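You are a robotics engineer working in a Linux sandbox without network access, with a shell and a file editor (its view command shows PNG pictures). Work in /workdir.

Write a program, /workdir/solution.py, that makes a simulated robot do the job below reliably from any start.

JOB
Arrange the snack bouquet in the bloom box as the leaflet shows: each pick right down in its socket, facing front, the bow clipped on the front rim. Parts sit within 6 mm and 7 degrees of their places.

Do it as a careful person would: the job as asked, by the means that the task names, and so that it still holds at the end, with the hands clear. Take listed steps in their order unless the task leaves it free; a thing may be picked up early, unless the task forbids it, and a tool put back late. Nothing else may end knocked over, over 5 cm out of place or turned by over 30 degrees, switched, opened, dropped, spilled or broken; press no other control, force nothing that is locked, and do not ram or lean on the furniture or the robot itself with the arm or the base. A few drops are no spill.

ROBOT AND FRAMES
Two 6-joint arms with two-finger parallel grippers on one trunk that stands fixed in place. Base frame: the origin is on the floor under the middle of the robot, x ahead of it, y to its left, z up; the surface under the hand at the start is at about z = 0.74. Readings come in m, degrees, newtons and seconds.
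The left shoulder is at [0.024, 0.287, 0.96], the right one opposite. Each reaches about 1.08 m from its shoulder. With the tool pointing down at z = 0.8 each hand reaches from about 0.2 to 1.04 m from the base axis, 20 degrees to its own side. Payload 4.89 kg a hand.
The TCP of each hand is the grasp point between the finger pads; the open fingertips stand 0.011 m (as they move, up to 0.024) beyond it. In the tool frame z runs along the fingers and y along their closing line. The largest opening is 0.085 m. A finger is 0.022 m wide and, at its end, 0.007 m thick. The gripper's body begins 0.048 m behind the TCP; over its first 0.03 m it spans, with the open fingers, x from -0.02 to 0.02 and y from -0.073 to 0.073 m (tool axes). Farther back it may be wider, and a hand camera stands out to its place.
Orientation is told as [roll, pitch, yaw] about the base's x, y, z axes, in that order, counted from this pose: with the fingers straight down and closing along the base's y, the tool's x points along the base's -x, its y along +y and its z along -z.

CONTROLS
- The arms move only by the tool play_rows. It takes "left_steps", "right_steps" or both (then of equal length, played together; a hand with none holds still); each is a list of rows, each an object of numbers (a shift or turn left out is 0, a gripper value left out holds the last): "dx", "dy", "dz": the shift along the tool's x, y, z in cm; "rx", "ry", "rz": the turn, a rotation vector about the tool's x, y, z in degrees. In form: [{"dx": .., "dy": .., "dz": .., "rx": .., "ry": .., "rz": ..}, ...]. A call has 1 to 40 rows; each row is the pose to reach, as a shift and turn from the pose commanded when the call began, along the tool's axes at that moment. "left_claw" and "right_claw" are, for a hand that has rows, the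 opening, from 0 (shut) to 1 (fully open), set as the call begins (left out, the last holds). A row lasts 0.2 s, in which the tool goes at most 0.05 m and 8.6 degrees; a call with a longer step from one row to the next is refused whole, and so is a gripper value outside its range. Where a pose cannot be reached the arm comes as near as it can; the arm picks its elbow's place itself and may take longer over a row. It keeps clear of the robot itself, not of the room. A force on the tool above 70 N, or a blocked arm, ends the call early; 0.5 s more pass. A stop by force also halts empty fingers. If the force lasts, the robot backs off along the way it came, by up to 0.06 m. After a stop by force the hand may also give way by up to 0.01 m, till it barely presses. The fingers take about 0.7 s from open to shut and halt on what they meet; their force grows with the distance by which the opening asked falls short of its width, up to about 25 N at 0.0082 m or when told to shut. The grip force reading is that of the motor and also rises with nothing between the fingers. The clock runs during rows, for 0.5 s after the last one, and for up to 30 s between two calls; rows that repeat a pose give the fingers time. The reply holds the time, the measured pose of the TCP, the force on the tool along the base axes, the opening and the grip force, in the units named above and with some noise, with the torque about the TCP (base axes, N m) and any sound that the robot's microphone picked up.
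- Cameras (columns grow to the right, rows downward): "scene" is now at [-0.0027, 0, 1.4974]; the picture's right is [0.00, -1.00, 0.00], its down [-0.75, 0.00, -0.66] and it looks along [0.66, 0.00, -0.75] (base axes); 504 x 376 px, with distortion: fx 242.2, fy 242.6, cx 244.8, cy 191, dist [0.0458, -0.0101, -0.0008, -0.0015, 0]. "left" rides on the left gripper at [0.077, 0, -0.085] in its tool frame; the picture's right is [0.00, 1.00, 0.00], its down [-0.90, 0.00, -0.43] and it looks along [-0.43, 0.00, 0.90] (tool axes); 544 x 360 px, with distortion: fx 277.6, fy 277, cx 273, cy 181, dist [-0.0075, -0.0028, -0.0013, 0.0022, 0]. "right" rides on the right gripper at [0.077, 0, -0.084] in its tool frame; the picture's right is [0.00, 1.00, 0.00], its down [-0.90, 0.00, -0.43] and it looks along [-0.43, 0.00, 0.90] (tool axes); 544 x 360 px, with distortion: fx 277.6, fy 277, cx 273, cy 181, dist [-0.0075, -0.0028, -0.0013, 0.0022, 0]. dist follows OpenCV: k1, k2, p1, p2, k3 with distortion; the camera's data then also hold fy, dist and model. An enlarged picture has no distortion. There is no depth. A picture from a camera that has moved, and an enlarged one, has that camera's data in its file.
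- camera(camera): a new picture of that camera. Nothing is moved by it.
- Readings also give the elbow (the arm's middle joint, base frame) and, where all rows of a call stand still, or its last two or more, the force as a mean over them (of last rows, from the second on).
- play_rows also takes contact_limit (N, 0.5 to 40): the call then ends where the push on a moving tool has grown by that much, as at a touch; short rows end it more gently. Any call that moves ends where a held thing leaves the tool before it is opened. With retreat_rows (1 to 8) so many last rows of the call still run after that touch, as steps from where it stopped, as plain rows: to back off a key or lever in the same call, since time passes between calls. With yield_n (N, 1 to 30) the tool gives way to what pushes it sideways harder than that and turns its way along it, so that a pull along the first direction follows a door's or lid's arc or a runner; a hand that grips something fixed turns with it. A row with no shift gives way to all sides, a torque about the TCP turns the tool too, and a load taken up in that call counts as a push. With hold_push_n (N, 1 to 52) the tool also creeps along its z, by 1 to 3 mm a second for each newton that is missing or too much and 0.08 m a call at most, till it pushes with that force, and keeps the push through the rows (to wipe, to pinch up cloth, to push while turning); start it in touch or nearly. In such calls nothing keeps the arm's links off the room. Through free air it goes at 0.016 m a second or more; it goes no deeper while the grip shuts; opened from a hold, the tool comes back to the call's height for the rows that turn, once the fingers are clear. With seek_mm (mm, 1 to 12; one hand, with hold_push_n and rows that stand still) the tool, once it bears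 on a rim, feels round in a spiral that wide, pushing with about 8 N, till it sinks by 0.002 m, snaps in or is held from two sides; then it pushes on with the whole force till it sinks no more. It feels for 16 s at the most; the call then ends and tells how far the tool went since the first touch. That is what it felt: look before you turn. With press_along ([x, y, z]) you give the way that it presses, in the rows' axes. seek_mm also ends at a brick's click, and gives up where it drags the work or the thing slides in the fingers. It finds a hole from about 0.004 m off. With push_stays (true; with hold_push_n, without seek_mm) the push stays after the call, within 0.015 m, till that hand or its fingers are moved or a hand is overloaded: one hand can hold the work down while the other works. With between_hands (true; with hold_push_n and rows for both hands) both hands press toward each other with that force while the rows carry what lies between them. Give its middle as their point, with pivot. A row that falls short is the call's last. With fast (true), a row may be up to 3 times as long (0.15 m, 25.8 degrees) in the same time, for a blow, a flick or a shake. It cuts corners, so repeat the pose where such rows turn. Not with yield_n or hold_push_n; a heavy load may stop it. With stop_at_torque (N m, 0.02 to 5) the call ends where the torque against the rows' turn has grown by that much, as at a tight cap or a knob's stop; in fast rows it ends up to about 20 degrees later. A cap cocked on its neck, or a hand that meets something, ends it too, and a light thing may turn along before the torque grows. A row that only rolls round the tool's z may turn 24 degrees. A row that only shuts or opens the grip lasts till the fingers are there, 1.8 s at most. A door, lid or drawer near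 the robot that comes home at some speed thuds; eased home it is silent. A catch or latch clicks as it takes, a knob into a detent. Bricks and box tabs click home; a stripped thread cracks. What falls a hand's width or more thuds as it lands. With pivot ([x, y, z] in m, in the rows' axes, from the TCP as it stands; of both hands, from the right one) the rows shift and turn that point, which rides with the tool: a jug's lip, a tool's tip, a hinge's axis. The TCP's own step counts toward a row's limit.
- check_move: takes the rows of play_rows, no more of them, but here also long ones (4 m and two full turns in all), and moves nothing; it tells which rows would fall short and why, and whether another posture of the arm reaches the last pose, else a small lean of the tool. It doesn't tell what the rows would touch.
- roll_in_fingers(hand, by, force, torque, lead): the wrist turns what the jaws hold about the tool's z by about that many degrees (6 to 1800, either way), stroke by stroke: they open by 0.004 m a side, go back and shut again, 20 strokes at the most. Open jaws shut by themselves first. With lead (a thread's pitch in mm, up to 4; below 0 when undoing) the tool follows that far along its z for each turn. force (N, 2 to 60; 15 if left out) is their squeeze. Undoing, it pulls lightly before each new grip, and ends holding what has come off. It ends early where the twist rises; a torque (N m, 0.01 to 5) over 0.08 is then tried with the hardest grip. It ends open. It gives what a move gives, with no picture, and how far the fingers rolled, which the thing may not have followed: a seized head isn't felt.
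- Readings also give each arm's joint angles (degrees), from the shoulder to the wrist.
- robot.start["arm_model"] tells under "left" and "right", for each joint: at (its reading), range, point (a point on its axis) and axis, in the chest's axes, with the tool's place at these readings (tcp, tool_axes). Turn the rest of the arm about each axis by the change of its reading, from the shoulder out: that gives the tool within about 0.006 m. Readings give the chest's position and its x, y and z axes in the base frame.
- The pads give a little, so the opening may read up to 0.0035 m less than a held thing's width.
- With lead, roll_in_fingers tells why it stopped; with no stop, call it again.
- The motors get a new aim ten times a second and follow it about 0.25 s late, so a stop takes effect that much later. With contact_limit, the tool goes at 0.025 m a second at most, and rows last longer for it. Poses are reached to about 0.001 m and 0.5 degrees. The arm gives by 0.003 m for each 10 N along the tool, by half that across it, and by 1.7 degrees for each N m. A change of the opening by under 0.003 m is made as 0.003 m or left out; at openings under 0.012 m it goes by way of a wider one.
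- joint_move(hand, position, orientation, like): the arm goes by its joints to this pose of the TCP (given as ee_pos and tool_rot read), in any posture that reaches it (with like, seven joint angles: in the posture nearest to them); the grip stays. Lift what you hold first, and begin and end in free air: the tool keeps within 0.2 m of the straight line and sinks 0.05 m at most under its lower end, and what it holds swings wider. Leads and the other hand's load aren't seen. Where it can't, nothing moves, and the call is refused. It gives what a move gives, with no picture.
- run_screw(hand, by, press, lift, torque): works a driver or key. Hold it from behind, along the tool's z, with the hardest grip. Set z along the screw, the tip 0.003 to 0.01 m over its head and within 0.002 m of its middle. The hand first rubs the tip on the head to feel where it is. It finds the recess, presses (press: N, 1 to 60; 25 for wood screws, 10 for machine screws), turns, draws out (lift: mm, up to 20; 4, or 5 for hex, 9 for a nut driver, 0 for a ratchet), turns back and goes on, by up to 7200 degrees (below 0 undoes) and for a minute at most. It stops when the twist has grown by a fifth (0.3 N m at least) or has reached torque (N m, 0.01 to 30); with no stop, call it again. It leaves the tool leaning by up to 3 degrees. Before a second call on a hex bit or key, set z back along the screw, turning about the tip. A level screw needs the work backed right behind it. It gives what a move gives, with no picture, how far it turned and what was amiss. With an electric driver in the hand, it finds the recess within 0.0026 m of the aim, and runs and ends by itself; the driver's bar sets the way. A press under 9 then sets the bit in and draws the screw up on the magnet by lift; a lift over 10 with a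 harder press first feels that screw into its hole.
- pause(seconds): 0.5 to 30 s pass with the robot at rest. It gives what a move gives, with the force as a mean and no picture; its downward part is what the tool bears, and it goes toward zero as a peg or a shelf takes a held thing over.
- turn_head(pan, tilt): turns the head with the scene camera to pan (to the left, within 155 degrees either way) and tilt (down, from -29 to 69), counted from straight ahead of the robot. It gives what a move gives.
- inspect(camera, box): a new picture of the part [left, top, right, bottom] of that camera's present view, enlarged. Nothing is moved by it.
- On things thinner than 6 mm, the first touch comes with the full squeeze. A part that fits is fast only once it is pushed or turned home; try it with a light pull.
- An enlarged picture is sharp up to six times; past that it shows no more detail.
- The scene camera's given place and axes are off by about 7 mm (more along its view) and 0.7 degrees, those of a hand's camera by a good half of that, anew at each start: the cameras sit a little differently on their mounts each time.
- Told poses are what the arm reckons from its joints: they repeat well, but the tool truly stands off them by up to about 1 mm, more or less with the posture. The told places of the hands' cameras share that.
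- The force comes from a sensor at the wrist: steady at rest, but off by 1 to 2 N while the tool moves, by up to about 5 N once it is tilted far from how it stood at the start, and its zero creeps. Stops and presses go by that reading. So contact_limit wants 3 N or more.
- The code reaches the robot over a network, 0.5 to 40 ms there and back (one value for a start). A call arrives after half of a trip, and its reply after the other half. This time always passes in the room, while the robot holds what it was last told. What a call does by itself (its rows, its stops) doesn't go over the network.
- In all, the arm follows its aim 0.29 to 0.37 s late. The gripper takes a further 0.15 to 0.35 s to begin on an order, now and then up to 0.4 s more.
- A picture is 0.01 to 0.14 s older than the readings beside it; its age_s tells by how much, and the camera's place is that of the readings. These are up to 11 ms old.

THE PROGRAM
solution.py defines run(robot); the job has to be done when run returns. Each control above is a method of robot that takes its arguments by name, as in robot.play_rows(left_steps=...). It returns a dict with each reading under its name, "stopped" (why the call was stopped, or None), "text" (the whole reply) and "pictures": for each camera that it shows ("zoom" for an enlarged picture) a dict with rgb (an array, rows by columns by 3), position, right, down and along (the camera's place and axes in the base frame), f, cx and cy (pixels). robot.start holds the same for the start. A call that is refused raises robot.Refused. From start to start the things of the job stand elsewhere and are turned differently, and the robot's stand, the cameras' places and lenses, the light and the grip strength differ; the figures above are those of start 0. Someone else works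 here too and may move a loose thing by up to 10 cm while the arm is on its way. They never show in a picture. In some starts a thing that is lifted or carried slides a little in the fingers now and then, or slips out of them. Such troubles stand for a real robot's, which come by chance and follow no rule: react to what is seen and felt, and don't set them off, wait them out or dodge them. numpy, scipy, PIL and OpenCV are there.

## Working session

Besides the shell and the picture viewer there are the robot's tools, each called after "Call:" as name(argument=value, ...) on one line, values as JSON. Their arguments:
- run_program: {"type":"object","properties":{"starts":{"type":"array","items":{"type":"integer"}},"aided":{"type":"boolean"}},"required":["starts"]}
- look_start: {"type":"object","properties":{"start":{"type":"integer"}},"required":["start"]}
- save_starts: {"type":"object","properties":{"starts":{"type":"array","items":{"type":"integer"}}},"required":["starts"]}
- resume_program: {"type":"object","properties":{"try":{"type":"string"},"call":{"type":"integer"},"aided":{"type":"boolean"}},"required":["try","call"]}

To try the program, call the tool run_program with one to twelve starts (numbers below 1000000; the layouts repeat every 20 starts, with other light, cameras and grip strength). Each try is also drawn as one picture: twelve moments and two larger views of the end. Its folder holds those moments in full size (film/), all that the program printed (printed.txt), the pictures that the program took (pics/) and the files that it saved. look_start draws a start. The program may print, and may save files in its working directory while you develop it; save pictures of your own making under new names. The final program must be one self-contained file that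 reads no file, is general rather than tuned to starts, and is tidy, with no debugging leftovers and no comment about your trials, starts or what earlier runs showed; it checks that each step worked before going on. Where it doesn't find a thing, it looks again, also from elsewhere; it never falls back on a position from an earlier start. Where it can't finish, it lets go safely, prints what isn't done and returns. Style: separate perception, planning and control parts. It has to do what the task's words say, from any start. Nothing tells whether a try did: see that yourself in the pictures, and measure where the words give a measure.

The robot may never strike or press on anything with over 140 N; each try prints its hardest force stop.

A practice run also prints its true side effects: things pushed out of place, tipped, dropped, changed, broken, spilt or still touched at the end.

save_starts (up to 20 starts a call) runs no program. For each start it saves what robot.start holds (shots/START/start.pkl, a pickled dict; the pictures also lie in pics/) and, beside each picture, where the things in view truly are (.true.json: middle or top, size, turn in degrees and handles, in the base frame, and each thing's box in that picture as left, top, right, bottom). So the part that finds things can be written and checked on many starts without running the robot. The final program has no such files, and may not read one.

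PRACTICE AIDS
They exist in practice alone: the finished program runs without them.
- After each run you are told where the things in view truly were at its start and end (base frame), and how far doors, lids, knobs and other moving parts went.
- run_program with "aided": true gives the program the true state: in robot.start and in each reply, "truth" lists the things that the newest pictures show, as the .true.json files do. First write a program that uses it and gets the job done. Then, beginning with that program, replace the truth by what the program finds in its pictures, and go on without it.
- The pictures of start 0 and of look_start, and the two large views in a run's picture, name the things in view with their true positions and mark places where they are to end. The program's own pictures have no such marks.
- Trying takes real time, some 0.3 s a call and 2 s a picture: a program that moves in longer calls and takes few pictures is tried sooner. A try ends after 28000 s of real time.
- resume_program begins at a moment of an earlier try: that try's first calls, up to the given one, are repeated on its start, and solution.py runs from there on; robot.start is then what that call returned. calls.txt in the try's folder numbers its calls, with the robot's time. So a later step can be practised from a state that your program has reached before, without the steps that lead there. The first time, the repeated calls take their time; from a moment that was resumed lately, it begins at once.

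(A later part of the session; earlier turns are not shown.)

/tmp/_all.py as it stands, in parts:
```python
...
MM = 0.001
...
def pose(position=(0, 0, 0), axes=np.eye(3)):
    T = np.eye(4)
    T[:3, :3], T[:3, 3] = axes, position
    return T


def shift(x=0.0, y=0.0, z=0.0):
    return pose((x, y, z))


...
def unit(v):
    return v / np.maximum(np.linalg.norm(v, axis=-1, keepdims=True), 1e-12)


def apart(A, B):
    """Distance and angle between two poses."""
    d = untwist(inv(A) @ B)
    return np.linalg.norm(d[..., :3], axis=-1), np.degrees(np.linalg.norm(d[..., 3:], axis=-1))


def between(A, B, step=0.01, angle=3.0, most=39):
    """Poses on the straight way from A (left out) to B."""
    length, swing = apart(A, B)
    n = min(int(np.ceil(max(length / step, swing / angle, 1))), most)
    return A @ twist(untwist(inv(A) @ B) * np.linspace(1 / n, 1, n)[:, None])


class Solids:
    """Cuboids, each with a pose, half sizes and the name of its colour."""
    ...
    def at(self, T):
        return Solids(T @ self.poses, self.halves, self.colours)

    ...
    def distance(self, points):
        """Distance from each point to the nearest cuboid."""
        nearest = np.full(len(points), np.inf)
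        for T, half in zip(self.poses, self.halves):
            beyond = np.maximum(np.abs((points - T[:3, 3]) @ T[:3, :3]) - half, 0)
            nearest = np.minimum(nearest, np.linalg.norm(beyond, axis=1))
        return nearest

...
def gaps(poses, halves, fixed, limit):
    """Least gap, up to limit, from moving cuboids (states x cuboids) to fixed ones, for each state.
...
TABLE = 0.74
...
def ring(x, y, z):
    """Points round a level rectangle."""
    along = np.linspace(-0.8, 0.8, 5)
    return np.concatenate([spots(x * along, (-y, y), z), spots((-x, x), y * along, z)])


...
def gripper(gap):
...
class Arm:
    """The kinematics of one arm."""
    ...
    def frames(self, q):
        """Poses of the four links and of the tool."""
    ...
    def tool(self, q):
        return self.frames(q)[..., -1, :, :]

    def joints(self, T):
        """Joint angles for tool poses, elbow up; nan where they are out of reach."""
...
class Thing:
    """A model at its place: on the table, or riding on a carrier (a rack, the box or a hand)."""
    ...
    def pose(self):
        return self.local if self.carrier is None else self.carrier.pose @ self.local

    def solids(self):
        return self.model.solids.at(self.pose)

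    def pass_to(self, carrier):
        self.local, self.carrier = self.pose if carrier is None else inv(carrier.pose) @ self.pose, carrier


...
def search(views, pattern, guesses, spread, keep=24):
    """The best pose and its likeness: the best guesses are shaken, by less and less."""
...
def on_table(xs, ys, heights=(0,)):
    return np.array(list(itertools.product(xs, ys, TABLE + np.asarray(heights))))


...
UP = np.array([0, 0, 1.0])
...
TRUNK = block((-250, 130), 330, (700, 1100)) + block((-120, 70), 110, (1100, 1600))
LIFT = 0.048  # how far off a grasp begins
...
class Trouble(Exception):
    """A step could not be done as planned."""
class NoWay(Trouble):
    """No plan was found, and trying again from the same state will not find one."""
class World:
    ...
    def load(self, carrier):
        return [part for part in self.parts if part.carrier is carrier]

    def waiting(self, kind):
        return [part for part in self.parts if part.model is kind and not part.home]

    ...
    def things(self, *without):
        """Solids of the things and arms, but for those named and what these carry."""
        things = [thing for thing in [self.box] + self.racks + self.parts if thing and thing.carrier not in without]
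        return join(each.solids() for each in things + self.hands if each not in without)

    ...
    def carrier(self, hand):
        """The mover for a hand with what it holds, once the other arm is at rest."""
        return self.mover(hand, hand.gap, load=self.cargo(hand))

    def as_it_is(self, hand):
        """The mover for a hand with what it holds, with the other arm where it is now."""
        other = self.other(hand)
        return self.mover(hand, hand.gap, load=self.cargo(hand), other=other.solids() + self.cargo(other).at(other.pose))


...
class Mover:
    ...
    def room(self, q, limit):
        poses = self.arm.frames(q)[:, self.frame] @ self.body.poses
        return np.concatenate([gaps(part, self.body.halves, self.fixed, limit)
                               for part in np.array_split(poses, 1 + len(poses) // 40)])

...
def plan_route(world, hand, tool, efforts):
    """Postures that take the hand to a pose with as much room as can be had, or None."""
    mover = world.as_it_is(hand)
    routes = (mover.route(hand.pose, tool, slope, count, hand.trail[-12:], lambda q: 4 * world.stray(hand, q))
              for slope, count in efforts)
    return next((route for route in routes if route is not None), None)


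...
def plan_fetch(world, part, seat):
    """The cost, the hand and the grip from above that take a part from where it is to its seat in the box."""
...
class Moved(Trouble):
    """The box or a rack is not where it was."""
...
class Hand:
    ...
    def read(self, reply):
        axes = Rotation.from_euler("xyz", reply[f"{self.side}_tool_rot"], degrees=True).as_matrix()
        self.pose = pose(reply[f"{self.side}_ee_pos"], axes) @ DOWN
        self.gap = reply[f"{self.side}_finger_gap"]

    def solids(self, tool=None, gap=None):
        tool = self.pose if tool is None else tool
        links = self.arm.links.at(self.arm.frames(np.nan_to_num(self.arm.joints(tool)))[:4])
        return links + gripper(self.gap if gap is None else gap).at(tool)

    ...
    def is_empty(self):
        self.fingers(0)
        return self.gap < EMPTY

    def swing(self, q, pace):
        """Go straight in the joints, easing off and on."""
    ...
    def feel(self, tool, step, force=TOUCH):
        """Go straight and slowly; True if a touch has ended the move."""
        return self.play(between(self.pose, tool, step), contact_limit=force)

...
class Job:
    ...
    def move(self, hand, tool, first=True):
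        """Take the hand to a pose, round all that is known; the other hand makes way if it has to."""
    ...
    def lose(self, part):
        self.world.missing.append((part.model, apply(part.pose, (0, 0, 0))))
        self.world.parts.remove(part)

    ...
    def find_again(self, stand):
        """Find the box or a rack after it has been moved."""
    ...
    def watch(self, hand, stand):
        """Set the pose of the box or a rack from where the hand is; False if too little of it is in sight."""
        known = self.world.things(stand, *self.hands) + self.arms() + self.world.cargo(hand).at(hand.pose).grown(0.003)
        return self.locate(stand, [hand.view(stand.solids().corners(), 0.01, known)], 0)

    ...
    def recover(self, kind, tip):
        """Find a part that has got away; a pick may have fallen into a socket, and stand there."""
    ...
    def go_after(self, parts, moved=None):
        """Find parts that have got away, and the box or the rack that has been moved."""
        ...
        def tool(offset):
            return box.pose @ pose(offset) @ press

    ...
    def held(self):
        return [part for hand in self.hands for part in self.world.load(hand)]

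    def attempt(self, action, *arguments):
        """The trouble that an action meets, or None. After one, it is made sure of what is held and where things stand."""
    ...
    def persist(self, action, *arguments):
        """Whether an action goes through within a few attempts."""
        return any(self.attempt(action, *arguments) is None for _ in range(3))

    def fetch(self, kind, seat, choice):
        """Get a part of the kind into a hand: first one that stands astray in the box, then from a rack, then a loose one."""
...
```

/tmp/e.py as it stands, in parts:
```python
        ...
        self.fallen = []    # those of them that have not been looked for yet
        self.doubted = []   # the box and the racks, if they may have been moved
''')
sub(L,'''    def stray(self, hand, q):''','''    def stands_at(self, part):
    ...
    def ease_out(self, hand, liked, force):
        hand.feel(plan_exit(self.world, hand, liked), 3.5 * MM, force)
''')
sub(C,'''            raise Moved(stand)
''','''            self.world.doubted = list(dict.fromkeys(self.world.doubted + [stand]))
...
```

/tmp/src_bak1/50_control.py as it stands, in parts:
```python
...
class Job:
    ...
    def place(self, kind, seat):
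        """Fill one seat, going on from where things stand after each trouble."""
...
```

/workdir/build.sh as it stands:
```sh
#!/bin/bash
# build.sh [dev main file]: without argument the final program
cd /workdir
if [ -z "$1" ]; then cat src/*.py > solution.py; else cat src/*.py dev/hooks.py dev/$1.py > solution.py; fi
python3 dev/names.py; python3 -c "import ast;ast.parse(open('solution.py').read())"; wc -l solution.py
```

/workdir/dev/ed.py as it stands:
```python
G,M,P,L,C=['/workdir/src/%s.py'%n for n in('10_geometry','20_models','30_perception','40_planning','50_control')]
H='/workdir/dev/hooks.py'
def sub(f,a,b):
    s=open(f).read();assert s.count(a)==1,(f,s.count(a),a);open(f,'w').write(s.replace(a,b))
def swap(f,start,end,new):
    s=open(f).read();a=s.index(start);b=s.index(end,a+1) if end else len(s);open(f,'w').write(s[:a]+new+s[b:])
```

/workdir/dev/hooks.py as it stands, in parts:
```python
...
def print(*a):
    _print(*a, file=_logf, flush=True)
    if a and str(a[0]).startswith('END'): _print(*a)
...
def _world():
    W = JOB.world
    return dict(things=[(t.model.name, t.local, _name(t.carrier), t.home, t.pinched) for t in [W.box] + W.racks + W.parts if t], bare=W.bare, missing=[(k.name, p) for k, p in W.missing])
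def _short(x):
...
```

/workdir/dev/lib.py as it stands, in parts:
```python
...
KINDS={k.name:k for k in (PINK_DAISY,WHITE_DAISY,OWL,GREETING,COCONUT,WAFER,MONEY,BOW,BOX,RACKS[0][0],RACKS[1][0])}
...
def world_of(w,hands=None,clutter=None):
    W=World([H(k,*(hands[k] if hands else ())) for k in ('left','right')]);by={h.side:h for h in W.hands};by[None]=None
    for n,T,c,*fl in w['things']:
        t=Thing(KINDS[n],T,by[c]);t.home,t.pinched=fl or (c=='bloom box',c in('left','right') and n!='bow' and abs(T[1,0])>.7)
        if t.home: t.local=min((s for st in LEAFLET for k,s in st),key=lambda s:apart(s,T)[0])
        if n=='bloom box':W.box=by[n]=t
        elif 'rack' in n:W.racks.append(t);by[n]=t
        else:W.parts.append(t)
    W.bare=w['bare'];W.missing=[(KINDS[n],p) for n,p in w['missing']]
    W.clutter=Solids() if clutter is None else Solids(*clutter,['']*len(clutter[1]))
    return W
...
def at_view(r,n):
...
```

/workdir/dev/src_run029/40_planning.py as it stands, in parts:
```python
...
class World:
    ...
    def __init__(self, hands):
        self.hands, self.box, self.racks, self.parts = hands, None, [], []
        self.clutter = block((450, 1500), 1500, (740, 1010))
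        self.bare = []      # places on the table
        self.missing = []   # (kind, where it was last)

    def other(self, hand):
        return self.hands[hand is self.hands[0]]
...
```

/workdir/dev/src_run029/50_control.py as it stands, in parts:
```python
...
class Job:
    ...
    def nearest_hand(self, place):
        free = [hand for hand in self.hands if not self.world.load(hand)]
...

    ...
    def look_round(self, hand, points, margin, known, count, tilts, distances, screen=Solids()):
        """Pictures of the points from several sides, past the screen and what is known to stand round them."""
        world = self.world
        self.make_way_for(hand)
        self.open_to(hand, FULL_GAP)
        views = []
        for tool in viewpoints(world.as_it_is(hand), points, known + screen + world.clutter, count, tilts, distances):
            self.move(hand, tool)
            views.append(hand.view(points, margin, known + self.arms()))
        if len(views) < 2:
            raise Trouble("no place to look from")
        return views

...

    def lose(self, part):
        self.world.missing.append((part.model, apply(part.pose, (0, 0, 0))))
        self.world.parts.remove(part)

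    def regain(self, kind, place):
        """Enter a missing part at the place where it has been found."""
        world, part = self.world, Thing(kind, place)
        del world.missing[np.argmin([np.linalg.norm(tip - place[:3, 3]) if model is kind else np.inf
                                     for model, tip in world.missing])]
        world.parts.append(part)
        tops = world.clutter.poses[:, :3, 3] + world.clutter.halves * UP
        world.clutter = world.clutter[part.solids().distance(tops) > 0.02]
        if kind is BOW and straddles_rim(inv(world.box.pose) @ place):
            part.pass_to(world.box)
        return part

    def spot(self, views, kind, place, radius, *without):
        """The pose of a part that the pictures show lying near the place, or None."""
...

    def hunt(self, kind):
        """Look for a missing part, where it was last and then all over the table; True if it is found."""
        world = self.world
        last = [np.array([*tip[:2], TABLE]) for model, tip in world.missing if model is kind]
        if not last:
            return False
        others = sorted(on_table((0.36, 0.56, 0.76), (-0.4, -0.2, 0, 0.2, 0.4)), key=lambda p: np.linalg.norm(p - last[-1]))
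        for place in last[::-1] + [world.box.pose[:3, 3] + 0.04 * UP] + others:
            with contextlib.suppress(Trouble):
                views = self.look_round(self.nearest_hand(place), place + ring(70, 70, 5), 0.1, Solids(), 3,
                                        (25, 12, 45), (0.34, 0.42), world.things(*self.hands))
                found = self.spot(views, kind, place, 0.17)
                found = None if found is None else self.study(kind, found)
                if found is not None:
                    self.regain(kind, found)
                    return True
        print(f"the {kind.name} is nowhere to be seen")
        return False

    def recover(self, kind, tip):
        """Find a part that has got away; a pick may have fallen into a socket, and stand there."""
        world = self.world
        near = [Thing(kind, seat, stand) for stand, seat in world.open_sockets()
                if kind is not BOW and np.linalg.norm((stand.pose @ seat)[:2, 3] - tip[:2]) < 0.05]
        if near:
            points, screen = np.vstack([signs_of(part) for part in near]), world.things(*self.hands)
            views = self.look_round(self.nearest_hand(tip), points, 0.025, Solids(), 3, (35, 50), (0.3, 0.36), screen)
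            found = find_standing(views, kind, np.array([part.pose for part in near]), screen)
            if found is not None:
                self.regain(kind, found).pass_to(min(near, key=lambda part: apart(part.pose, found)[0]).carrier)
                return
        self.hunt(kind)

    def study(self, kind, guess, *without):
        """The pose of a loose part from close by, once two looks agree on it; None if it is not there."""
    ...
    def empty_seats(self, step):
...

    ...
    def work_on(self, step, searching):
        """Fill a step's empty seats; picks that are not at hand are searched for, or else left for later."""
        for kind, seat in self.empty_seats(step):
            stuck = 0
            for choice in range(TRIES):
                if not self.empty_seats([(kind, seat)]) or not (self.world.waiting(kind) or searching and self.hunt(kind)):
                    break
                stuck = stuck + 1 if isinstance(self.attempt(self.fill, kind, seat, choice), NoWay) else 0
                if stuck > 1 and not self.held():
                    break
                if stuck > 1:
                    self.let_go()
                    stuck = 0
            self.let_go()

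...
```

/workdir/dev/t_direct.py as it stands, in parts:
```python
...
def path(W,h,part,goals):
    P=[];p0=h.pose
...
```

Call:
run_program(starts=[0], aided=true)

```text
start 0: the program ran to its end; ended at 24 s after 704 calls; force stops 0; side effects: none; picture: runs/030_start0/film.png
truly, at the start (base frame, m): bloom box middle [0.691, -0.006, 0.774], turned 39.0 degrees; pink daisy pick middle [0.834, -0.244, 0.801], turned -31.0 degrees; white daisy pick middle [0.783, -0.143, 0.801], turned -31.0 degrees; white daisy pick middle [0.865, -0.192, 0.801], turned -31.0 degrees; pink daisy pick middle [0.814, -0.092, 0.801], turned -31.0 degrees; owl pick middle [0.848, -0.035, 0.828], turned -31.0 degrees; greeting pick middle [0.899, -0.136, 0.823], turned -31.0 degrees; owl pick middle [0.93, -0.085, 0.828], turned -31.0 degrees; coconut pick middle [0.422, 0.168, 0.837], turned -73.0 degrees; wafer pick middle [0.479, 0.186, 0.848], turned -73.0 degrees; wafer pick middle [0.507, 0.094, 0.848], turned -73.0 degrees; coconut pick middle [0.437, 0.039, 0.763], turned 55.0 degrees; money pick middle [0.54, 0.205, 0.874], turned -73.0 degrees; money pick middle [0.569, 0.113, 0.874], turned -73.0 degrees; money pick middle [0.597, 0.223, 0.874], turned -73.0 degrees; clip-on bow middle [0.752, -0.193, 0.786], turned -31.0 degrees
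truly, at the end (base frame, m): bloom box middle [0.691, -0.006, 0.774], turned 39.0 degrees; pink daisy pick middle [0.834, -0.244, 0.801], turned -31.0 degrees; white daisy pick middle [0.783, -0.143, 0.801], turned -31.0 degrees; white daisy pick middle [0.865, -0.192, 0.801], turned -31.0 degrees; pink daisy pick middle [0.814, -0.092, 0.801], turned -31.0 degrees; owl pick middle [0.848, -0.035, 0.828], turned -31.0 degrees; greeting pick middle [0.899, -0.136, 0.823], turned -31.0 degrees; owl pick middle [0.93, -0.085, 0.828], turned -31.0 degrees; coconut pick middle [0.422, 0.168, 0.837], turned -73.0 degrees; wafer pick middle [0.479, 0.186, 0.848], turned -73.0 degrees; wafer pick middle [0.507, 0.094, 0.848], turned -73.0 degrees; coconut pick middle [0.437, 0.039, 0.763], turned 55.0 degrees; money pick middle [0.54, 0.205, 0.874], turned -73.0 degrees; money pick middle [0.569, 0.113, 0.874], turned -73.0 degrees; money pick middle [0.597, 0.223, 0.874], turned -73.0 degrees; clip-on bow middle [0.752, -0.193, 0.786], turned -31.0 degrees
{'stopped': None, 'text': 'every row is in reach', 'every row is in reach': '', 'truth': [{'name': 'bloom box', 'centre': [0.691, -0.006, 0.774], 'size': [0.19, 0.112, 0.068], 'yaw': 39.0, 'tilt': 0, 'foot_top_z': [0.74, 0.808]}, {'name': 'pink daisy pick', 'centre': [0.834, -0.244, 0.801], 'size': [0.042, 0.016, 0.091], 'yaw': -31.0, 'tilt': 2, 'foot_top_z': [0.755, 0.847]}, {'name': 'white daisy pick', 'centre': [0.783, -0.143, 0.801], 'size': [0.042, 0.016, 0.091], 'yaw': -31.0, 'tilt': 2, 'foot_top_z': [0.755, 0.847]}, {'name': 'white daisy pick', 'centre': [0.865, -0.192, 0.801], 'size': [0.042, 0.016, 0.091], 'yaw': -31.0, 'tilt': 2, 'foot_top_z': [0.755, 0.847]}, {'name': 'pink daisy pick', 'centre': [0.814, -0.092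, 0.801], 'size': [0.042, 0.016, 0.091], 'yaw': -31.0, 'tilt': 2, 'foot_top_z': [0.755, 0.847]}, {'name': 'owl pick', 'centre': [0.848, -0.035, 0.828], 'size': [0.035, 0.004, 0.144], 'yaw': -31.0, 'tilt': 1, 'foot_top_z': [0.756, 0.9]}, {'name': 'greeting pick', 'centre': [0.899, -0.136, 0.823], 'size': [0.059, 0.004, 0.133], 'yaw': -31.0, 'tilt': 1, 'foot_top_z': [0.756, 0.889]}, {'name': 'owl pick', 'centre': [0.93, -0.085, 0.828], 'size': [0.035, 0.004, 0.144], 'yaw': -31.0, 'tilt': 1, 'foot_top_z': [0.756, 0.9]}, {'name': 'coconut pick', 'centre': [0.422, 0.168, 0.837], 'size': [0.038, 0.014, 0.162], 'yaw': -73.0, 'tilt': 2, 'foot_top_z': [0.756, 0.918]}, {'name': 'wafer pick', 'centre': [0.479, 0.186, 0.848], 'size': [0.064, 0.014, 0.185], 'yaw': -73.0, 'tilt': 2, 'foot_top_z': [0.756, 0.941]}, {'name': 'wafer pick', 'centre': [0.507, 0.094, 0.848], 'size': [0.064, 0.014, 0.185], 'yaw': -73.0, 'tilt': 2, 'foot_top_z': [0.756, 0.941]}, {'name': 'coconut pick', 'centre': [0.437, 0.039, 0.763], 'size': [0.038, 0.014, 0.162], 'yaw': 55.0, 'tilt': 103, 'foot_top_z': [0.735, 0.791]}, {'name': 'money pick', 'centre': [0.54, 0.205, 0.874], 'size': [0.065, 0.004, 0.236], 'yaw': -73.0, 'tilt': 2, 'foot_top_z': [0.756, 0.992]}, {'name': 'money pick', 'centre': [0.569, 0.113, 0.874], 'size': [0.065, 0.004, 0.236], 'yaw': -73.0, 'tilt': 2, 'foot_top_z': [0.756, 0.992]}, {'name': 'money pick', 'centre': [0.597, 0.223, 0.874], 'size': [0.065, 0.004, 0.236], 'yaw': -73.0, 'tilt': 2, 'foot_top_z': [0.756, 0.992]}, {'name': 'clip-on bow', 'centre': [0.752, -0.193, 0.786], 'size': [0.057, 0.021, 0.033], 'yaw': -31.0, 'tilt': 1, 'foot_top_z': [0.77, 0.803]}]}
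58.16961646080017
```

```bash
cd /workdir && cat > /tmp/a.py <<'E'
import pickle,numpy as np,collections,re
q0,o=pickle.load(open('runs/030_start0/checks.pk','rb'))
print(collections.Counter(re.sub(r'[\d.]+','#',t)[:150] for q,t in o).most_common(8))
for q,t in [x for x in o if 'every row' not in x[1]][:25]: print(q.round().astype(int),t[-230:])
E
python3 /tmp/a.py | cut -c1-900; sed -n 219,226p runs/028_start64/calls.txt
```

```text
[('every row is in reach', 616), ('left hand would fall short: row # (row #: joint # at its end (# is at the shoulder); short by # m and # degrees; another posture of the arm reaches th', 26), ("left hand would fall short: row # (row #: the arm would meet the robot's body; short by # m and # degrees; no clear posture reaches the last pose from", 15), ('left hand would fall short: row #, #, # (row #: joint # at its end (# is at the shoulder); short by # m and # degrees; another posture of the arm reac', 12), ('left hand would fall short: row #, # (row #: joint # at its end (# is at the shoulder); short by # m and # degrees; another posture of the arm reaches', 7), ("left hand would fall short: row # (row #: the arm would meet the robot's body; short by # m and # degrees; another posture of the arm reaches the last", 6), ("left hand would fall short: row #, #, # (row #: the arm would meet 
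[ 11  54  30 -17 157 110] ort: row 9, 10, 11, 12 (row 9: the arm would meet the robot's body; short by 0.014 m and 5.0 degrees; no clear posture reaches the last pose from here; it does with the tool turned by [12.0, 3.0, -9.0] degrees about the base axes)
[-11  45  28  26 154  54]  fall short: row 12 (row 12: the arm would meet the robot's body; short by 0.028 m and 5.0 degrees; no clear posture reaches the last pose from here; it does with the tool turned by [-7.0, -8.0, -11.0] degrees about the base axes)
[  35    5   99   47  143 -117] left hand would fall short: row 12 (row 12: joint 6 at its end (1 is at the shoulder); short by 0.003 m and 45.0 degrees; another posture of the arm reaches the last pose)
[-26  31 113  54  43 113] left hand would fall short: row 12 (row 12: joint 6 at its end (1 is at the shoulder); short by 0.002 m and 53.0 degrees; another posture of the arm reaches the last pose)
[  45   52   36   46  121 -127] left hand would fall short: row 12 (row 12: joint 6 at its end (1 is at the shoulder); short by 0.006 m and 51.0 degrees; another posture of the arm reaches the last pose)
[  45   25   67   16  117 -118] left hand would fall short: row 12 (row 12: joint 6 at its end (1 is at the shoulder); short by 0.006 m and 65.0 degrees; another posture of the arm reaches the last pose)
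[ 36  29 112 155 150  51]  fall short: row 12 (row 12: the arm would meet the robot's body; short by 0.017 m and 6.0 degrees; no clear posture reaches the last pose from here; it does with the tool turned by [-9.0, -1.0, -12.0] degrees about the base axes)
[-44 -42 144  13  33  81] left hand would fall short: row 12 (row 12: the arm would meet the robot's body; short by 0.003 m and 83.0 degrees; another posture of the arm reaches the last pose)
[   2   52   36    5  157 -159] left hand would fall short: row 10, 11, 12 (row 10: the arm would meet the robot's body; short by 0.012 m and 10.0 degrees; another posture of the arm reaches the last pose)
[  42   40   77   35   96 -135] left hand would fall short: row 12 (row 12: joint 6 at its end (1 is at the shoulder); short by 0.005 m and 60.0 degrees; another posture of the arm reaches the last pose)
[-65 -32 140  71  86  43]  short: row 11, 12 (row 11: the arm would meet the robot's body; short by 0.009 m and 3.0 degrees; no clear posture reaches the last pose from here; it does with the tool turned by [-12.0, 23.0, -15.0] degrees about the base axes)
[-30 -11  92  76 119 162] left hand would fall short: row 12 (row 12: joint 6 at its end (1 is at the shoulder); short by 0.003 m and 21.0 degrees; another posture of the arm reaches the last pose)
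[   3   24  109  192   53 -170] left hand would fall short: row 12 (row 12: joint 6 at its end (1 is at the shoulder); short by 0.002 m and 11.0 degrees; another posture of the arm reaches the last pose)
[ 45  48 110 158 152 -90] uld fall short: row 12 (row 12: the arm would meet the robot's body; short by 0.004 m and 1.0 degrees; no clear posture reaches the last pose from here; it does with the tool turned by [5.0, 5.0, 13.0] degrees about the base axes)
[-58  -4 126  97  35 114] left hand would fall short: row 12 (row 12: joint 6 at its end (1 is at the shoulder); short by 0.005 m and 44.0 degrees; another posture of the arm reaches the last pose)
[-16  56  26  28  22 152] left hand would fall short: row 11 (row 11: joint 3 at its end (1 is at the shoulder); short by 0.03 m and 326.0 degrees; another posture of the arm reaches the last pose)
[   1   20   88  169   41 -161] left hand would fall short: row 12 (row 12: joint 3 at its end (1 is at the shoulder); short by 0.011 m and 175.0 degrees; another posture of the arm reaches the last pose)
[-75 -29 123  12  54 117] left hand would fall short: row 10, 11, 12 (row 10: the arm would meet the robot's body; short by 0.008 m and 148.0 degrees; another posture of the arm reaches the last pose)
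[  52   24   93  185   66 -169] left hand would fall short: row 10, 11, 12 (row 10: joint 6 at its end (1 is at the shoulder); short by 0.008 m and 38.0 degrees; another posture of the arm reaches the last pose)
[  32   51   69  171   56 -137] left hand would fall short: row 12 (row 12: joint 3 at its end (1 is at the shoulder); short by 0.031 m and 199.0 degrees; another posture of the arm reaches the last pose)
[-73 -19 152 176  37 166] left hand would fall short: row 10, 11, 12 (row 10: joint 6 at its end (1 is at the shoulder); short by 0.005 m and 36.0 degrees; another posture of the arm reaches the last pose)
[  -7   44   65   39  158 -133]  fall short: row 12 (row 12: the arm would meet the robot's body; short by 0.03 m and 20.0 degrees; no clear posture reaches the last pose from here; it does with the tool turned by [-5.0, -4.0, -14.0] degrees about the base axes)
[  54   29   79   96   87 -168] left hand would fall short: row 10, 11, 12 (row 10: joint 6 at its end (1 is at the shoulder); short by 0.008 m and 46.0 degrees; another posture of the arm reaches the last pose)
[-49  30 147 198  51 159] left hand would fall short: row 11, 12 (row 11: joint 6 at its end (1 is at the shoulder); short by 0.003 m and 31.0 degrees; another posture of the arm reaches the last pose)
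[ -78   82  155  -48   32 -110] , 9, 10, 11, 12 (row 8: joint 4 at its end (1 is at the shoulder); short by 0.015 m and 81.0 degrees; no clear posture reaches the last pose from here; it does with the tool turned by [-5.0, 14.0, 2.0] degrees about the base axes)
219 532.5 s play_rows
220 534.1 s play_rows
221 537.8 s play_rows
222 539.3 s play_rows
223 540.7 s play_rows
224 541.8 s play_rows
225 543.3 s play_rows
226 544.4 s play_rows
```

```bash
cd /workdir && cat > /tmp/a.py <<'E'
exec(open('/workdir/dev/lib.py').read())
q0,o=pickle.load(open('runs/030_start0/checks.pk','rb'));A=Arm('left')
def selfroom(q):
    F=A.frames(q);L=A.links.at(F[:4]);g=gripper(.085).at(F[4])
    return [gaps(g.poses[None],g.halves,L[[i]],.2)[0]*1000 for i in range(3)]+[gaps(L.poses[None,[0]],L.halves[[0]],TRUNK,.2)[0]*1000]
bad=[(q,t) for q,t in o if 'body' in t and '12 (' in t]
for q,t in sorted(bad,key=lambda x:x[0][4]): print(q.round().astype(int),np.round(selfroom(q)),re.search('short by [^;]*',t)[0][9:])
ok=np.array([[*q,*selfroom(q)] for q,t in o if 'every' in t])
print(np.sort(ok[:,4])[-25:].round());print(np.sort(ok[:,6])[:20].round());print(np.sort(ok[:,7])[:30].round())
# postures used in views
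Q=[]
for r in glob.glob('runs/028*')[:6]:
    for f in glob.glob(r+'/v*.pk'):
        d=pickle.load(open(f,'rb'))
        for s,(T,g) in d['hands'].items(): Q.append(Arm(s).joints(T))
Q=np.array(Q);print(np.percentile(Q,[0,.5,2,98,99.5,100],axis=0).round())
E
python3 /tmp/a.py | cut -c1-200
```

```text
[-38 -43 147  20  22 101] [   9.   17.    6. -142.] 0.003 m and 75.0 degrees
[-36 -33 141   4  23  87] [  23.   19.    6. -124.] 0.002 m and 65.0 degrees
[-70 -16 135  30  28 127] [ 62.  23.   6. -27.] 0.004 m and 105.0 degrees
[-86 -33 155  86  31 104] [ 19.  22.   6. -12.] 0.004 m and 94.0 degrees
[-44 -42 144  13  33  81] [  -8.   27.    6. -124.] 0.003 m and 83.0 degrees
[-55  -2 154  56  34 -72] [-34.  25.   6. -31.] 0.008 m and 8.0 degrees
[-73 -33 150  37  37 153] [-15.  20.   6. -39.] 0.003 m and 116.0 degrees
[-84 -27 156 114  52 120] [ 31.  30.   6. -13.] 0.004 m and 73.0 degrees
[-75 -29 123  12  54 117] [ 22.  34.   6. -30.] 0.008 m and 148.0 degrees
[-96   8 135  59  54  80] [45. 31.  6. 36.] 0.005 m and 122.0 degrees
[-79 -35 137  45  64 -60] [-20.  32.   6. -26.] 0.008 m and 6.0 degrees
[-105  -30  128   36   67  117] [-9. 31.  6. 20.] 0.006 m and 153.0 degrees
[-62 -32 133  21  72 123] [-49.  37.   6. -61.] 0.008 m and 5.0 degrees
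[-43   5 128  43  84 131] [  0.  35.   6. -46.] 0.013 m and 183.0 degrees
[-65 -32 140  71  86  43] [-34.  42.   6. -54.] 0.009 m and 3.0 degrees
[-46  -2 128  72 101 141] [ 65.  30.   6. -45.] 0.015 m and 179.0 degrees
[ 50  28  72   4 130  37] [ 143.   -7.    6. -121.] 0.007 m and 2.0 degrees
[-14  43  28   9 135  60] [ 137.   -5.    6. -106.] 0.016 m and 3.0 degrees
[ 36  29 112 155 150  51] [ 200.   -5.  -11. -135.] 0.017 m and 6.0 degrees
[ 47  54  50 104 151 -98] [ 200.   -4.    5. -172.] 0.007 m and 2.0 degrees
[  -8   53   71  178  151 -101] [ 200.    3.    2. -119.] 0.01 m and 3.0 degrees
[ 45  48 110 158 152 -90] [ 200.   -8.    6. -162.] 0.004 m and 1.0 degrees
[  14  -32  118   87  152 -150] [ 200.    3.    4. -116.] 0.023 m and 14.0 degrees
[ 62  25  75  40 153  42] [ 200.    1.   -6. -100.] 0.012 m and 3.0 degrees
[-11  45  28  26 154  54] [ 197.   -2.  -15. -112.] 0.028 m and 5.0 degrees
[ 20  64  73 188 154 167] [ 200.   -2.   -7. -149.] 0.004 m and 51.0 degrees
[ 51  51  41  50 154  83] [ 200.   -2.   -1. -164.] 0.006 m and 1.0 degrees
[ 23  36 103 197 154  69] [ 200.   -6.  -17. -145.] 0.019 m and 11.0 degrees
[ 11  54  30 -17 157 110] [ 115.  -45.    6. -134.] 0.014 m and 5.0 degrees
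[   2   52   36    5  157 -159] [ 182.   -8.   -5. -123.] 0.012 m and 10.0 degrees
[ -12   44  112  173  158 -113] [ 200.  -23.  -20. -110.] 0.019 m and 7.0 degrees
[ -22    6   98   25  158 -162] [200.   3.  -9. -88.] 0.005 m and 70.0 degrees
[  -7   44   65   39  158 -133] [ 200.   -6.  -11. -119.] 0.03 m and 20.0 degrees
[ -8  33 106 205 158  49] [ 200.   -7.  -12. -119.] 0.016 m and 6.0 degrees
[ 23  89  19 133 159 -83] [ 200.   -2.   -1. -155.] 0.024 m and 5.0 degrees
[ 13  61  21 129 159  68] [ 200.   -9.  -21. -139.] 0.005 m and 3.0 degrees
[152. 152. 152. 152. 153. 154. 154. 154. 154. 154. 154. 154. 156. 156. 156. 157. 157. 158. 158. 158. 158. 158. 159. 159. 159.]
[-13.  -9.  -4.   1.   3.   7.  15.  25.  25.  28.  32.  32.  34.  37.  40.  41.  43.  55.  57.  62.]
[-57. -52. -51. -47. -46. -43. -42. -40. -40. -38. -37. -36. -36. -30. -29. -25. -25. -24. -23. -21. -18. -18. -17. -16. -15. -14. -14. -13. -13. -12.]
[[ -51.  -30.   18.   33.   41. -171.]
 [ -51.  -22.   26.   52.   46. -168.]
 [ -51.  -17.   35.   64.   48. -159.]
 [  49.   52.  142.  177.  117.  133.]
 [  56.   56.  147.  185.  129.  152.]
 [  58.   63.  153.  213.  153.  171.]]
```

```bash
cd /workdir && grep -n 'def bare_places' -A22 src/30_perception.py; cat dev/t_feas.py | head -30
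```

```text
421:def bare_places(view, stands):
422-    """Places on the table near the robot that are bare and far from its edges, the best first."""
423-    def rings(*radii):
424-        return apply(turn("z", np.arange(0, 360, 15)), spots(radii, 0, 0)).reshape(-1, 3)
425-
426-    points, wide = on_table(np.arange(0.3, 0.7, 0.035), np.arange(-0.28, 0.29, 0.035)), rings(100, 130, 160, 190)
427-    points = points[stands.distance(points) > 0.06]
428-    score = (likeness([view], [("plain", True, rings(20, 45, 70)), ("edge", False, rings(20, 45, 70))], placed(points), 0.005)
429-             * likeness([view.masked(stands.grown(0.01))], [("plain", True, wide), ("edge", False, wide)], placed(points), 0.005))
430-    return points[np.argsort(0.3 * np.linalg.norm(points[:, :2] - (0.42, 0), axis=1) - score)[:16]]
"""feasibility of all fetches in leaflet order on recorded layouts"""
exec(open('/workdir/dev/lib.py').read())
def fresh(r):
    e=pickle.load(open(r+'/end.pk','rb'));d=pickle.load(open(sorted(glob.glob(r+'/v*.pk'))[25],'rb'));W=world_of(d['world'],None,e['clutter'])
    W.parts=[Thing(k,p,R) for R,(_,pl) in zip(W.racks,RACKS) for k,p in pl];return W
def layouts():
    o={}
    for r in sorted(glob.glob('/workdir/runs/0*')):
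        if glob.glob(r+'/end.pk') and len(glob.glob(r+'/v*.pk'))>26 and int(r[14:17]) not in (12,13,14,17,18,21,22,23): o[int(r.split('start')[1])%20]=r
    return dict(sorted(o.items()))
if __name__=='__main__':
  for s,r in layouts().items():
    try: W=fresh(r)
    except Exception as e: print(s,r,e);continue
    out=[];t=time.time()
    for step in LEAFLET:
        for kind,seat in (ordered(W,step) if 'ordered' in globals() else step):
            c,h,g,p=min(((*plan_fetch(W,p,seat),p) for p in W.waiting(kind)),key=lambda x:x[0]);out.append('%s%3.1f'%(h.side[0],c) if np.isfinite(c) else 'XXXX')
            p.carrier,p.local,p.home=W.box,seat,True
    print('%2d'%s,' '.join(out),round(time.time()-t,1))
```

```bash
cd /workdir && python3 dev/t_feas.py > /tmp/feas_before.txt; python3 - <<'E'
s=open('/tmp/e.py').read()
a=s.index("sub(C,'''            raise Moved(stand)")
s=s[:a]
s=s.replace("""        self.doubted = []   # the box and the racks, if they may have been moved
""","")
s+=r"""
sub(M,'''        self.checked = False  # and has been seen there afterwards
''','''        self.checked = False  # and has been seen there afterwards
        self.doubted = False  # it may have been moved
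''')
sub(M,'np.array([120, 105, 156, 215, 160, 171])','np.array([120, 105, 156, 215, 147, 171])')
sub(C,'''        if found.share < 0.4:
            raise Moved(stand)
''','''        stand.doubted = found.share < 0.4
        if stand.doubted:
            raise Trouble(f"the {stand.model.name} is not where it was")
''')
sub(C,'''(15, 30), (0.42, 0.5)), 0.1)
''','''(15, 30), (0.42, 0.5)), 0.1)
        self.world.bare = self.world.bare[np.argsort(stand.solids().distance(self.world.bare) < 0.055, kind="stable")]
''')
swap(C,'    def go_after(','    # ---- handling','''    def go_after(self, parts=()):
        \"\"\"Find the box and the racks if they are in doubt, and then these parts and others that have got away.\"\"\"
        world = self.world
        for part in parts:
            self.lose(part)
            world.fallen.append(world.missing[-1])
        for stand in world.stands():
            if stand.doubted:
                self.find_again(stand)
        while world.fallen:
            self.recover(*world.fallen.pop())

''')
sub(L,'''    def load(self, carrier):''','''    def stands(self):
        return [self.box] + self.racks if self.box else []

    def load(self, carrier):''')
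sub(L,'''[thing for thing in [self.box] + self.racks + self.parts if thing and thing.carrier not in without]''','''[thing for thing in self.stands() + self.parts if thing.carrier not in without]''')
sub(L,'''for stand in [self.box] + self.racks if stand.solids()''','''for stand in self.stands() if stand.solids()''')
sub(L,'''for stand in [self.box] + self.racks)]''','''for stand in self.stands())]''')
swap(C,'    def attempt(','    def persist(','''    def attempt(self, action, *arguments):
        \"\"\"The trouble that an action meets, or None.\"\"\"
        try:
            action(*arguments)
        except Trouble as trouble:
            self.take_stock(trouble)
            return trouble
        return None

    def take_stock(self, trouble):
        \"\"\"After a trouble, make sure of what is held and of where things stand.\"\"\"
        for _ in range(3):
            print(f"Trouble: {trouble}.")
            for stand in self.world.stands():
                stand.doubted |= isinstance(trouble, Bump)
            try:
                return self.go_after([part for part in self.held() if part.carrier.is_empty()])
            except Trouble as further:
                trouble = further

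''')
sub(C,'''        \"\"\"Fill one seat, going on from where things stand.\"\"\"
''','''        \"\"\"Fill one seat, going on from where things stand.\"\"\"
        self.go_after()
''')
sub(C,'''        world, box = self.world, self.world.box
        parts = [part for part in world.load(box) if part.home''','''        world, box = self.world, self.world.box
        self.go_after()
        parts = [part for part in world.load(box) if part.home''')
sub(C,'''        hand.feel(pose(axis * LIFT) @ hand.pose, 4 * MM, 12)
''','''        if stand:
            hand.feel(pose(axis * LIFT) @ hand.pose, 4 * MM, 12)
        else:
            self.lift(hand, part, unit(axis + 1.1 * UP))

    def lift(self, hand, part, liked):
        \"\"\"Take a loose part into the open, and see that what it lay at has stayed in its place.\"\"\"
        stands = self.world.stands_at(part)
        self.ease_out(hand, liked, 10)
        for stand in stands:
            self.watch(hand, stand)
''')
sub(C,'''        hand.feel(hand.pose @ shift(z=-LIFT), 3 * MM, 12)
''','''        self.lift(hand, part, -tool[:3, 2])
''')
swap(C,'    def fetch(','        if not plans:','''    def fetch(self, kind, seat, choice):
        \"\"\"Get a part of the kind into a hand: first one that is astray in or at the box, then from a rack, then a loose one.\"\"\"
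        world = self.world
        plans = [(*plan_fetch(world, part, seat), part) for part in world.waiting(kind) if part.carrier]

        def order(plan):
            return world.box not in world.stands_at(plan[3]), plan[0]

        plans = sorted((plan for plan in plans if np.isfinite(plan[0])), key=order)[:1]
        plans = sorted(plans + [(np.inf, None, None, part) for part in world.waiting(kind) if not part.carrier], key=order)
''')
swap(C,'    def move(','    def ease_out(','''    def move(self, hand, tool, first=True):
        \"\"\"Take the hand to a pose, round all that is known; out of a tight spot it first feels its way.\"\"\"
        for force in (6, 10):
            if self.world.as_it_is(hand).room(hand.arm.joints(hand.pose[None]), 0)[0] < -0.003:
                self.ease_out(hand, UP, force)
        for _ in range(2):
            for q in self.find_way(hand, tool, first)[1:]:
                hand.swing(q, 0.8 if self.world.load(hand) else 1.0)
            if apart(hand.pose, tool)[0] < 0.005:
                return
        raise Bump(f"the {hand.side} hand did not get where it was sent")

    def find_way(self, hand, tool, first):
        \"\"\"The postures on a free way to a pose; for a hand that goes first, the other one makes way if it has to.\"\"\"
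        world, other = self.world, self.world.other(hand)
        route = plan_route(world, hand, tool, [(0.15, 120), (0.1, 300)])
        if route is None and first and not world.load(other):
            with contextlib.suppress(NoWay):
                self.move(other, other.home, first=False)
        if route is None:
            route = plan_route(world, hand, tool, [(0.1, 300), (0.05, 400), (0.0, 400)])
        if route is None:
            raise NoWay(f"no free way for the {hand.side} hand")
        return route

''')
sub(H,"'go_after', 'regain', 'make_way_for')","'go_after', 'regain', 'make_way_for', 'find_way', 'take_stock', 'lift')")
"""
open('/tmp/e.py','w').write(s)
E
python3 /tmp/e.py && python3 dev/t_feas.py > /tmp/feas_after.txt; diff <(sed 's/ [0-9.]*$//' /tmp/feas_before.txt) <(sed 's/ [0-9.]*$//' /tmp/feas_after.txt) | head; grep -n 'suppress\|Moved' src/*.py
```

```text
src/50_control.py:155:            with contextlib.suppress(NoWay):
src/50_control.py:368:            with contextlib.suppress(Trouble):
```

```bash
cd /workdir && cat > /tmp/e.py <<'E'
import sys; sys.path.insert(0,'/workdir/dev')
from ed import *
sub(L,'''        self.bare = []      # places on the table
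        self.missing = []   # (kind, where it was last)
        self.fallen = []    # those of them that have not been looked for yet
''','''        self.bare = []     # places on the table
        self.missing = []  # parts, at the places where they were last
''')
swap(C,'    def lose(','        world.parts.append(part)','''    def lose(self, part):
        part.pass_to(None)
        self.world.parts.remove(part)
        self.world.missing.append(part)

    def regain(self, kind, place):
        """Enter a missing part at the place where it has been found."""
        world, part = self.world, Thing(kind, place)
        world.missing.remove(min(world.missing, key=lambda lost: (lost.model is not kind, apart(lost.pose, place)[0])))
''')
swap(C,'    def hunt(','    def recover(','''    def hunt(self, kind):
        """Look for a missing part, where it was last and then all over the table."""
        world = self.world
        last = [np.array([*part.pose[:2, 3], TABLE]) for part in world.missing[::-1] if part.model is kind]
        last.append(world.box.pose[:3, 3] + 0.04 * UP)
        others = on_table((0.36, 0.56, 0.76), (-0.4, -0.2, 0, 0.2, 0.4))
        for place in last + sorted(others, key=lambda other: np.linalg.norm(other - last[0])):
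            with contextlib.suppress(NoWay):
                views = self.look_round(self.nearest_hand(place), place + ring(70, 70, 5), 0.1, Solids(), 3,
                                        (25, 12, 45), (0.34, 0.42), world.things(*self.hands))
                found = self.spot(views, kind, place, 0.17)
                found = None if found is None else self.study(kind, found)
                if found is not None:
                    self.regain(kind, found)
                    return
        print(f"The {kind.name} is nowhere to be seen.")

''')
sub(C,'raise Trouble("no place to look from")','raise NoWay("no place to look from")')
swap(C,'    def go_after(','    # ---- handling','''    def go_after(self, parts=()):
        """Find the box and the racks if they are in doubt, and then these parts and others that have got away."""
        for part in parts:
            self.lose(part)
            part.doubted = True
        for stand in self.world.stands():
            if stand.doubted:
                self.find_again(stand)
        for part in [part for part in self.world.missing if part.doubted]:
            part.doubted = False
            self.recover(part.model, part.pose[:3, 3])

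''')
sub(C,'''                if not self.empty_seats([(kind, seat)]) or not (self.world.waiting(kind) or searching and self.hunt(kind)):
                    break
''','''                if not self.empty_seats([(kind, seat)]):
                    break
                if searching and not self.world.waiting(kind):
                    self.persist(self.hunt, kind)
                if not self.world.waiting(kind):
                    break
''')
sub(H,"missing=[(k.name, p) for k, p in W.missing]","missing=[(p.model.name, p.pose[:3, 3]) for p in W.missing]")
sub('/workdir/dev/lib.py',"W.missing=[(KINDS[n],p) for n,p in w['missing']]","W.missing=[Thing(KINDS[n],pose(p)) for n,p in w['missing']]")
E
python3 /tmp/e.py; grep -n 'missing' dev/*.py | grep -v 'hooks\|lib.py' | cut -c1-200; grep -n 'self.lose(' -A3 src/50_control.py | head -50
cat > /tmp/a.py <<'E'
exec(open('/workdir/dev/lib.py').read())
# every pinch of recent runs: planned exit against the fixed one
for r in sorted(glob.glob('runs/02[689]*')):
    L=open(r+'/log.txt').read().split('\n')
    for i,l in enumerate(L):
        m=re.search(r'presence v(\d+)-(\d+) (.*) -> ',l)
        if not m or m[1]!=m[2]: continue
        v,W=at_view(r,int(m[1]));kind=KINDS[m[3]];h=[h for h in W.hands if h.side==v.raw['cam']][0]
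        ps=[p for p in W.parts if p.model is kind and not p.carrier]
        if not ps: continue
        part=min(ps,key=lambda p:apart(p.pose,h.pose)[0]);h.pose=h.pose@shift(z=LIFT);h.gap-=.012;st=[s.model.name[:5] for s in W.stands_at(part)];part.pass_to(h)
        mv=W.as_it_is(h);t=time.time();T=plan_exit(W,h,-h.pose[:3,2]);t=time.time()-t
        def rooms(T): x=mv.room(h.arm.joints(between(h.pose,T,.004)),.02)*1000;return '%3.0f %3.0f'%(x.min(),x[-1])
        d=(T-h.pose)[:3,3];a=np.degrees(np.arccos(np.clip(unit(d)@-h.pose[:3,2],-1,1)))
        if a>1 or np.linalg.norm(d)>.05: print(r[5:],m[1],kind.name[:5],st,'fixed',rooms(h.pose@shift(z=-LIFT)),'new',rooms(T),(d*1000).round().astype(int),'%.0f deg %.1fs'%(a,t))
        else: print('.',end='')
E
python3 /tmp/a.py
```

```text
dev/_res.py:16:    W.bare = _S['world']['bare']; W.missing = [(KINDS[n], p) for n, p in _S['world']['missing']]
dev/main_bow.py:29:        if W.missing:
dev/main_bow.py:30:            job.overview(0, 50); c = np.array([t['centre'] for t in LOG['truth'] if 'bow' in t['name']] + [W.missing[0][1]])[0]; _p('bow at', c)
dev/main_loose.py:6:        for kind in [p.model for p in W.load(None)] + [k for k, _ in W.missing] + [BOW]:
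dev/main_survey.py:7:    print('end', LOG['t'], len(job.world.clutter), [(p.model.name, (p.pose @ (0, 0, .045, 1))[:3].round(3).tolist()) for p in job.world.parts if p.carrier is None], job.world.miss
dev/mkres.py:22:    W.bare = _S['world']['bare']; W.missing = [(KINDS[n], p) for n, p in _S['world']['missing']]
442:            self.lose(part)
443-            part.doubted = True
444-        for stand in self.world.stands():
445-            if stand.doubted:
--
486:                    self.lose(part)
487-            raise
488-        if stand:
489-            hand.feel(pose(axis * LIFT) @ hand.pose, 4 * MM, 12)
--
507:                self.lose(part)
508-                raise Trouble(f"the {kind.name} is not where it lay")
509-            part.local = found
510-            cost, hand, grip = plan_fetch(world, part, seat)
--
683:        self.lose(part)
684-        self.withdraw(hand, hand.gap + 0.016, UP)
685-
686-    # ---- the job ----
026_start24 42 pink  ['flowe'] fixed  -2  -2 new   2  12 [13 23 73] 19 deg 0.1s
.026_start24 86 pink  ['flowe'] fixed  -8  -8 new   1  17 [-8 14 45] 29 deg 0.1s
....026_start28 122 cocon ['snack'] fixed -27 -27 new -23  16 [26 45 30] 61 deg 0.0s
.......026_start40 184 cocon ['snack'] fixed  -4   9 new  -3  13 [-12  21  68] 17 deg 0.0s
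..026_start40 255 money ['bloom', 'snack'] fixed   2  10 new   2  12 [ 0  0 48] 4 deg 0.1s
..026_start43 85 pink  ['flowe'] fixed  -4  15 new  -2  16 [ 9 16 51] 23 deg 0.1s
.026_start43 193 cocon ['snack'] fixed  -3  20 new  -2  20 [ 0 16 45] 16 deg 0.0s
026_start43 230 money ['bloom', 'snack'] fixed  -0   1 new  -0  12 [-21   0  56] 17 deg 0.1s
..026_start47 52 white ['flowe'] fixed  -3  20 new  -2  13 [  0 -16  45] 24 deg 0.0s
026_start47 70 pink  ['flowe'] fixed   1  14 new   2  20 [ 8 14 45] 20 deg 0.0s
......026_start51 75 white ['flowe'] fixed -10  -3 new   1  14 [16  0 45] 32 deg 0.1s
......026_start56 120 cocon ['snack'] fixed   0   9 new   0  13 [-14  -8  45] 14 deg 0.1s
..028_start60 106 cocon ['snack'] fixed  -2  20 new  -2  20 [ 0  0 48] 13 deg 0.0s
028_start61 56 white ['flowe'] fixed  -1   2 new   1  17 [-14   8  45] 20 deg 0.1s
.028_start62 70 pink  ['flowe'] fixed  -1  11 new  -1  15 [ 0 16 45] 18 deg 0.1s
028_start63 60 pink  ['flowe'] fixed  -5  14 new  -2  16 [ 9 16 51] 24 deg 0.1s
028_start63 86 owl ['snack'] fixed  -5  -5 new  -1  12 [-16  -9  51] 25 deg 0.1s
028_start63 150 cocon ['snack'] fixed  -3  20 new  -2  20 [ 0 16 45] 16 deg 0.0s
028_start64 56 pink  ['flowe'] fixed  -4  20 new   2  18 [ 8 14 45] 27 deg 0.1s
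.028_start66 56 pink  ['flowe'] fixed  -0  20 new  -0  20 [-14   8  45] 18 deg 0.0s
028_start67 52 white ['flowe'] fixed  -2  20 new   2  20 [  0 -16  45] 23 deg 0.0s
028_start67 70 pink  ['flowe'] fixed   1  15 new   2  19 [14  8 45] 20 deg 0.0s
028_start68 111 cocon ['snack'] fixed  -2  20 new  -2  20 [ 0  0 48] 7 deg 0.0s
....028_start71 56 white ['flowe'] fixed -10  -3 new   1  14 [16  0 45] 32 deg 0.1s
.....029_start72 206 bow ['snack'] fixed  -9   9 new  -7  13 [-36  21  24] 46 deg 0.1s
..029_start73 104 owl ['bloom', 'snack'] fixed  -2  17 new   1  20 [-27 -15  37] 31 deg 0.1s
..029_start74 75 white ['bloom'] fixed   2   2 new   3  17 [  0 -16  45] 20 deg 0.1s
...029_start75 56 white [] fixed   2   5 new   3  12 [-16  -9  51] 20 deg 0.1s
....029_start76 156 cocon ['snack'] fixed  -0  11 new  -0  15 [-14  -8  45] 14 deg 0.0s
029_start77 135 money [] fixed  -5   7 new  -5  18 [-14  -8  45] 20 deg 0.0s
029_start78 78 owl ['bloom', 'snack'] fixed   3   4 new   3  15 [  8 -14  45] 20 deg 0.0s
.029_start78 348 money [] fixed -12   4 new  -4  19 [-42   0  24] 49 deg 0.1s
..029_start79 118 cocon ['snack'] fixed   2   7 new   3  13 [-36 -21  24] 46 deg 0.0s
029_start79 130 cocon ['bloom'] fixed -26 -26 new  -0  13 [-46   0  55] 57 deg 0.0s
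...029_start79 202 cocon ['flowe'] fixed -14 -14 new -12  13 [-21 -37  51] 40 deg 0.0s
....
```

```bash
cd /workdir && sed -i 's/W.missing = \[(KINDS\[n\], p) for n, p in/W.missing = [Thing(KINDS[n], pose(p)) for n, p in/' dev/mkres.py && ./build.sh main_try && rm -rf dev/src_run031 && cp -r src dev/src_run031 && du -sh runs && df -h /workdir | tail -1
```

```text
unused zlib
2238 solution.py
6.4G	runs
/dev/vda        252G  7.8G   74G  10% /
```

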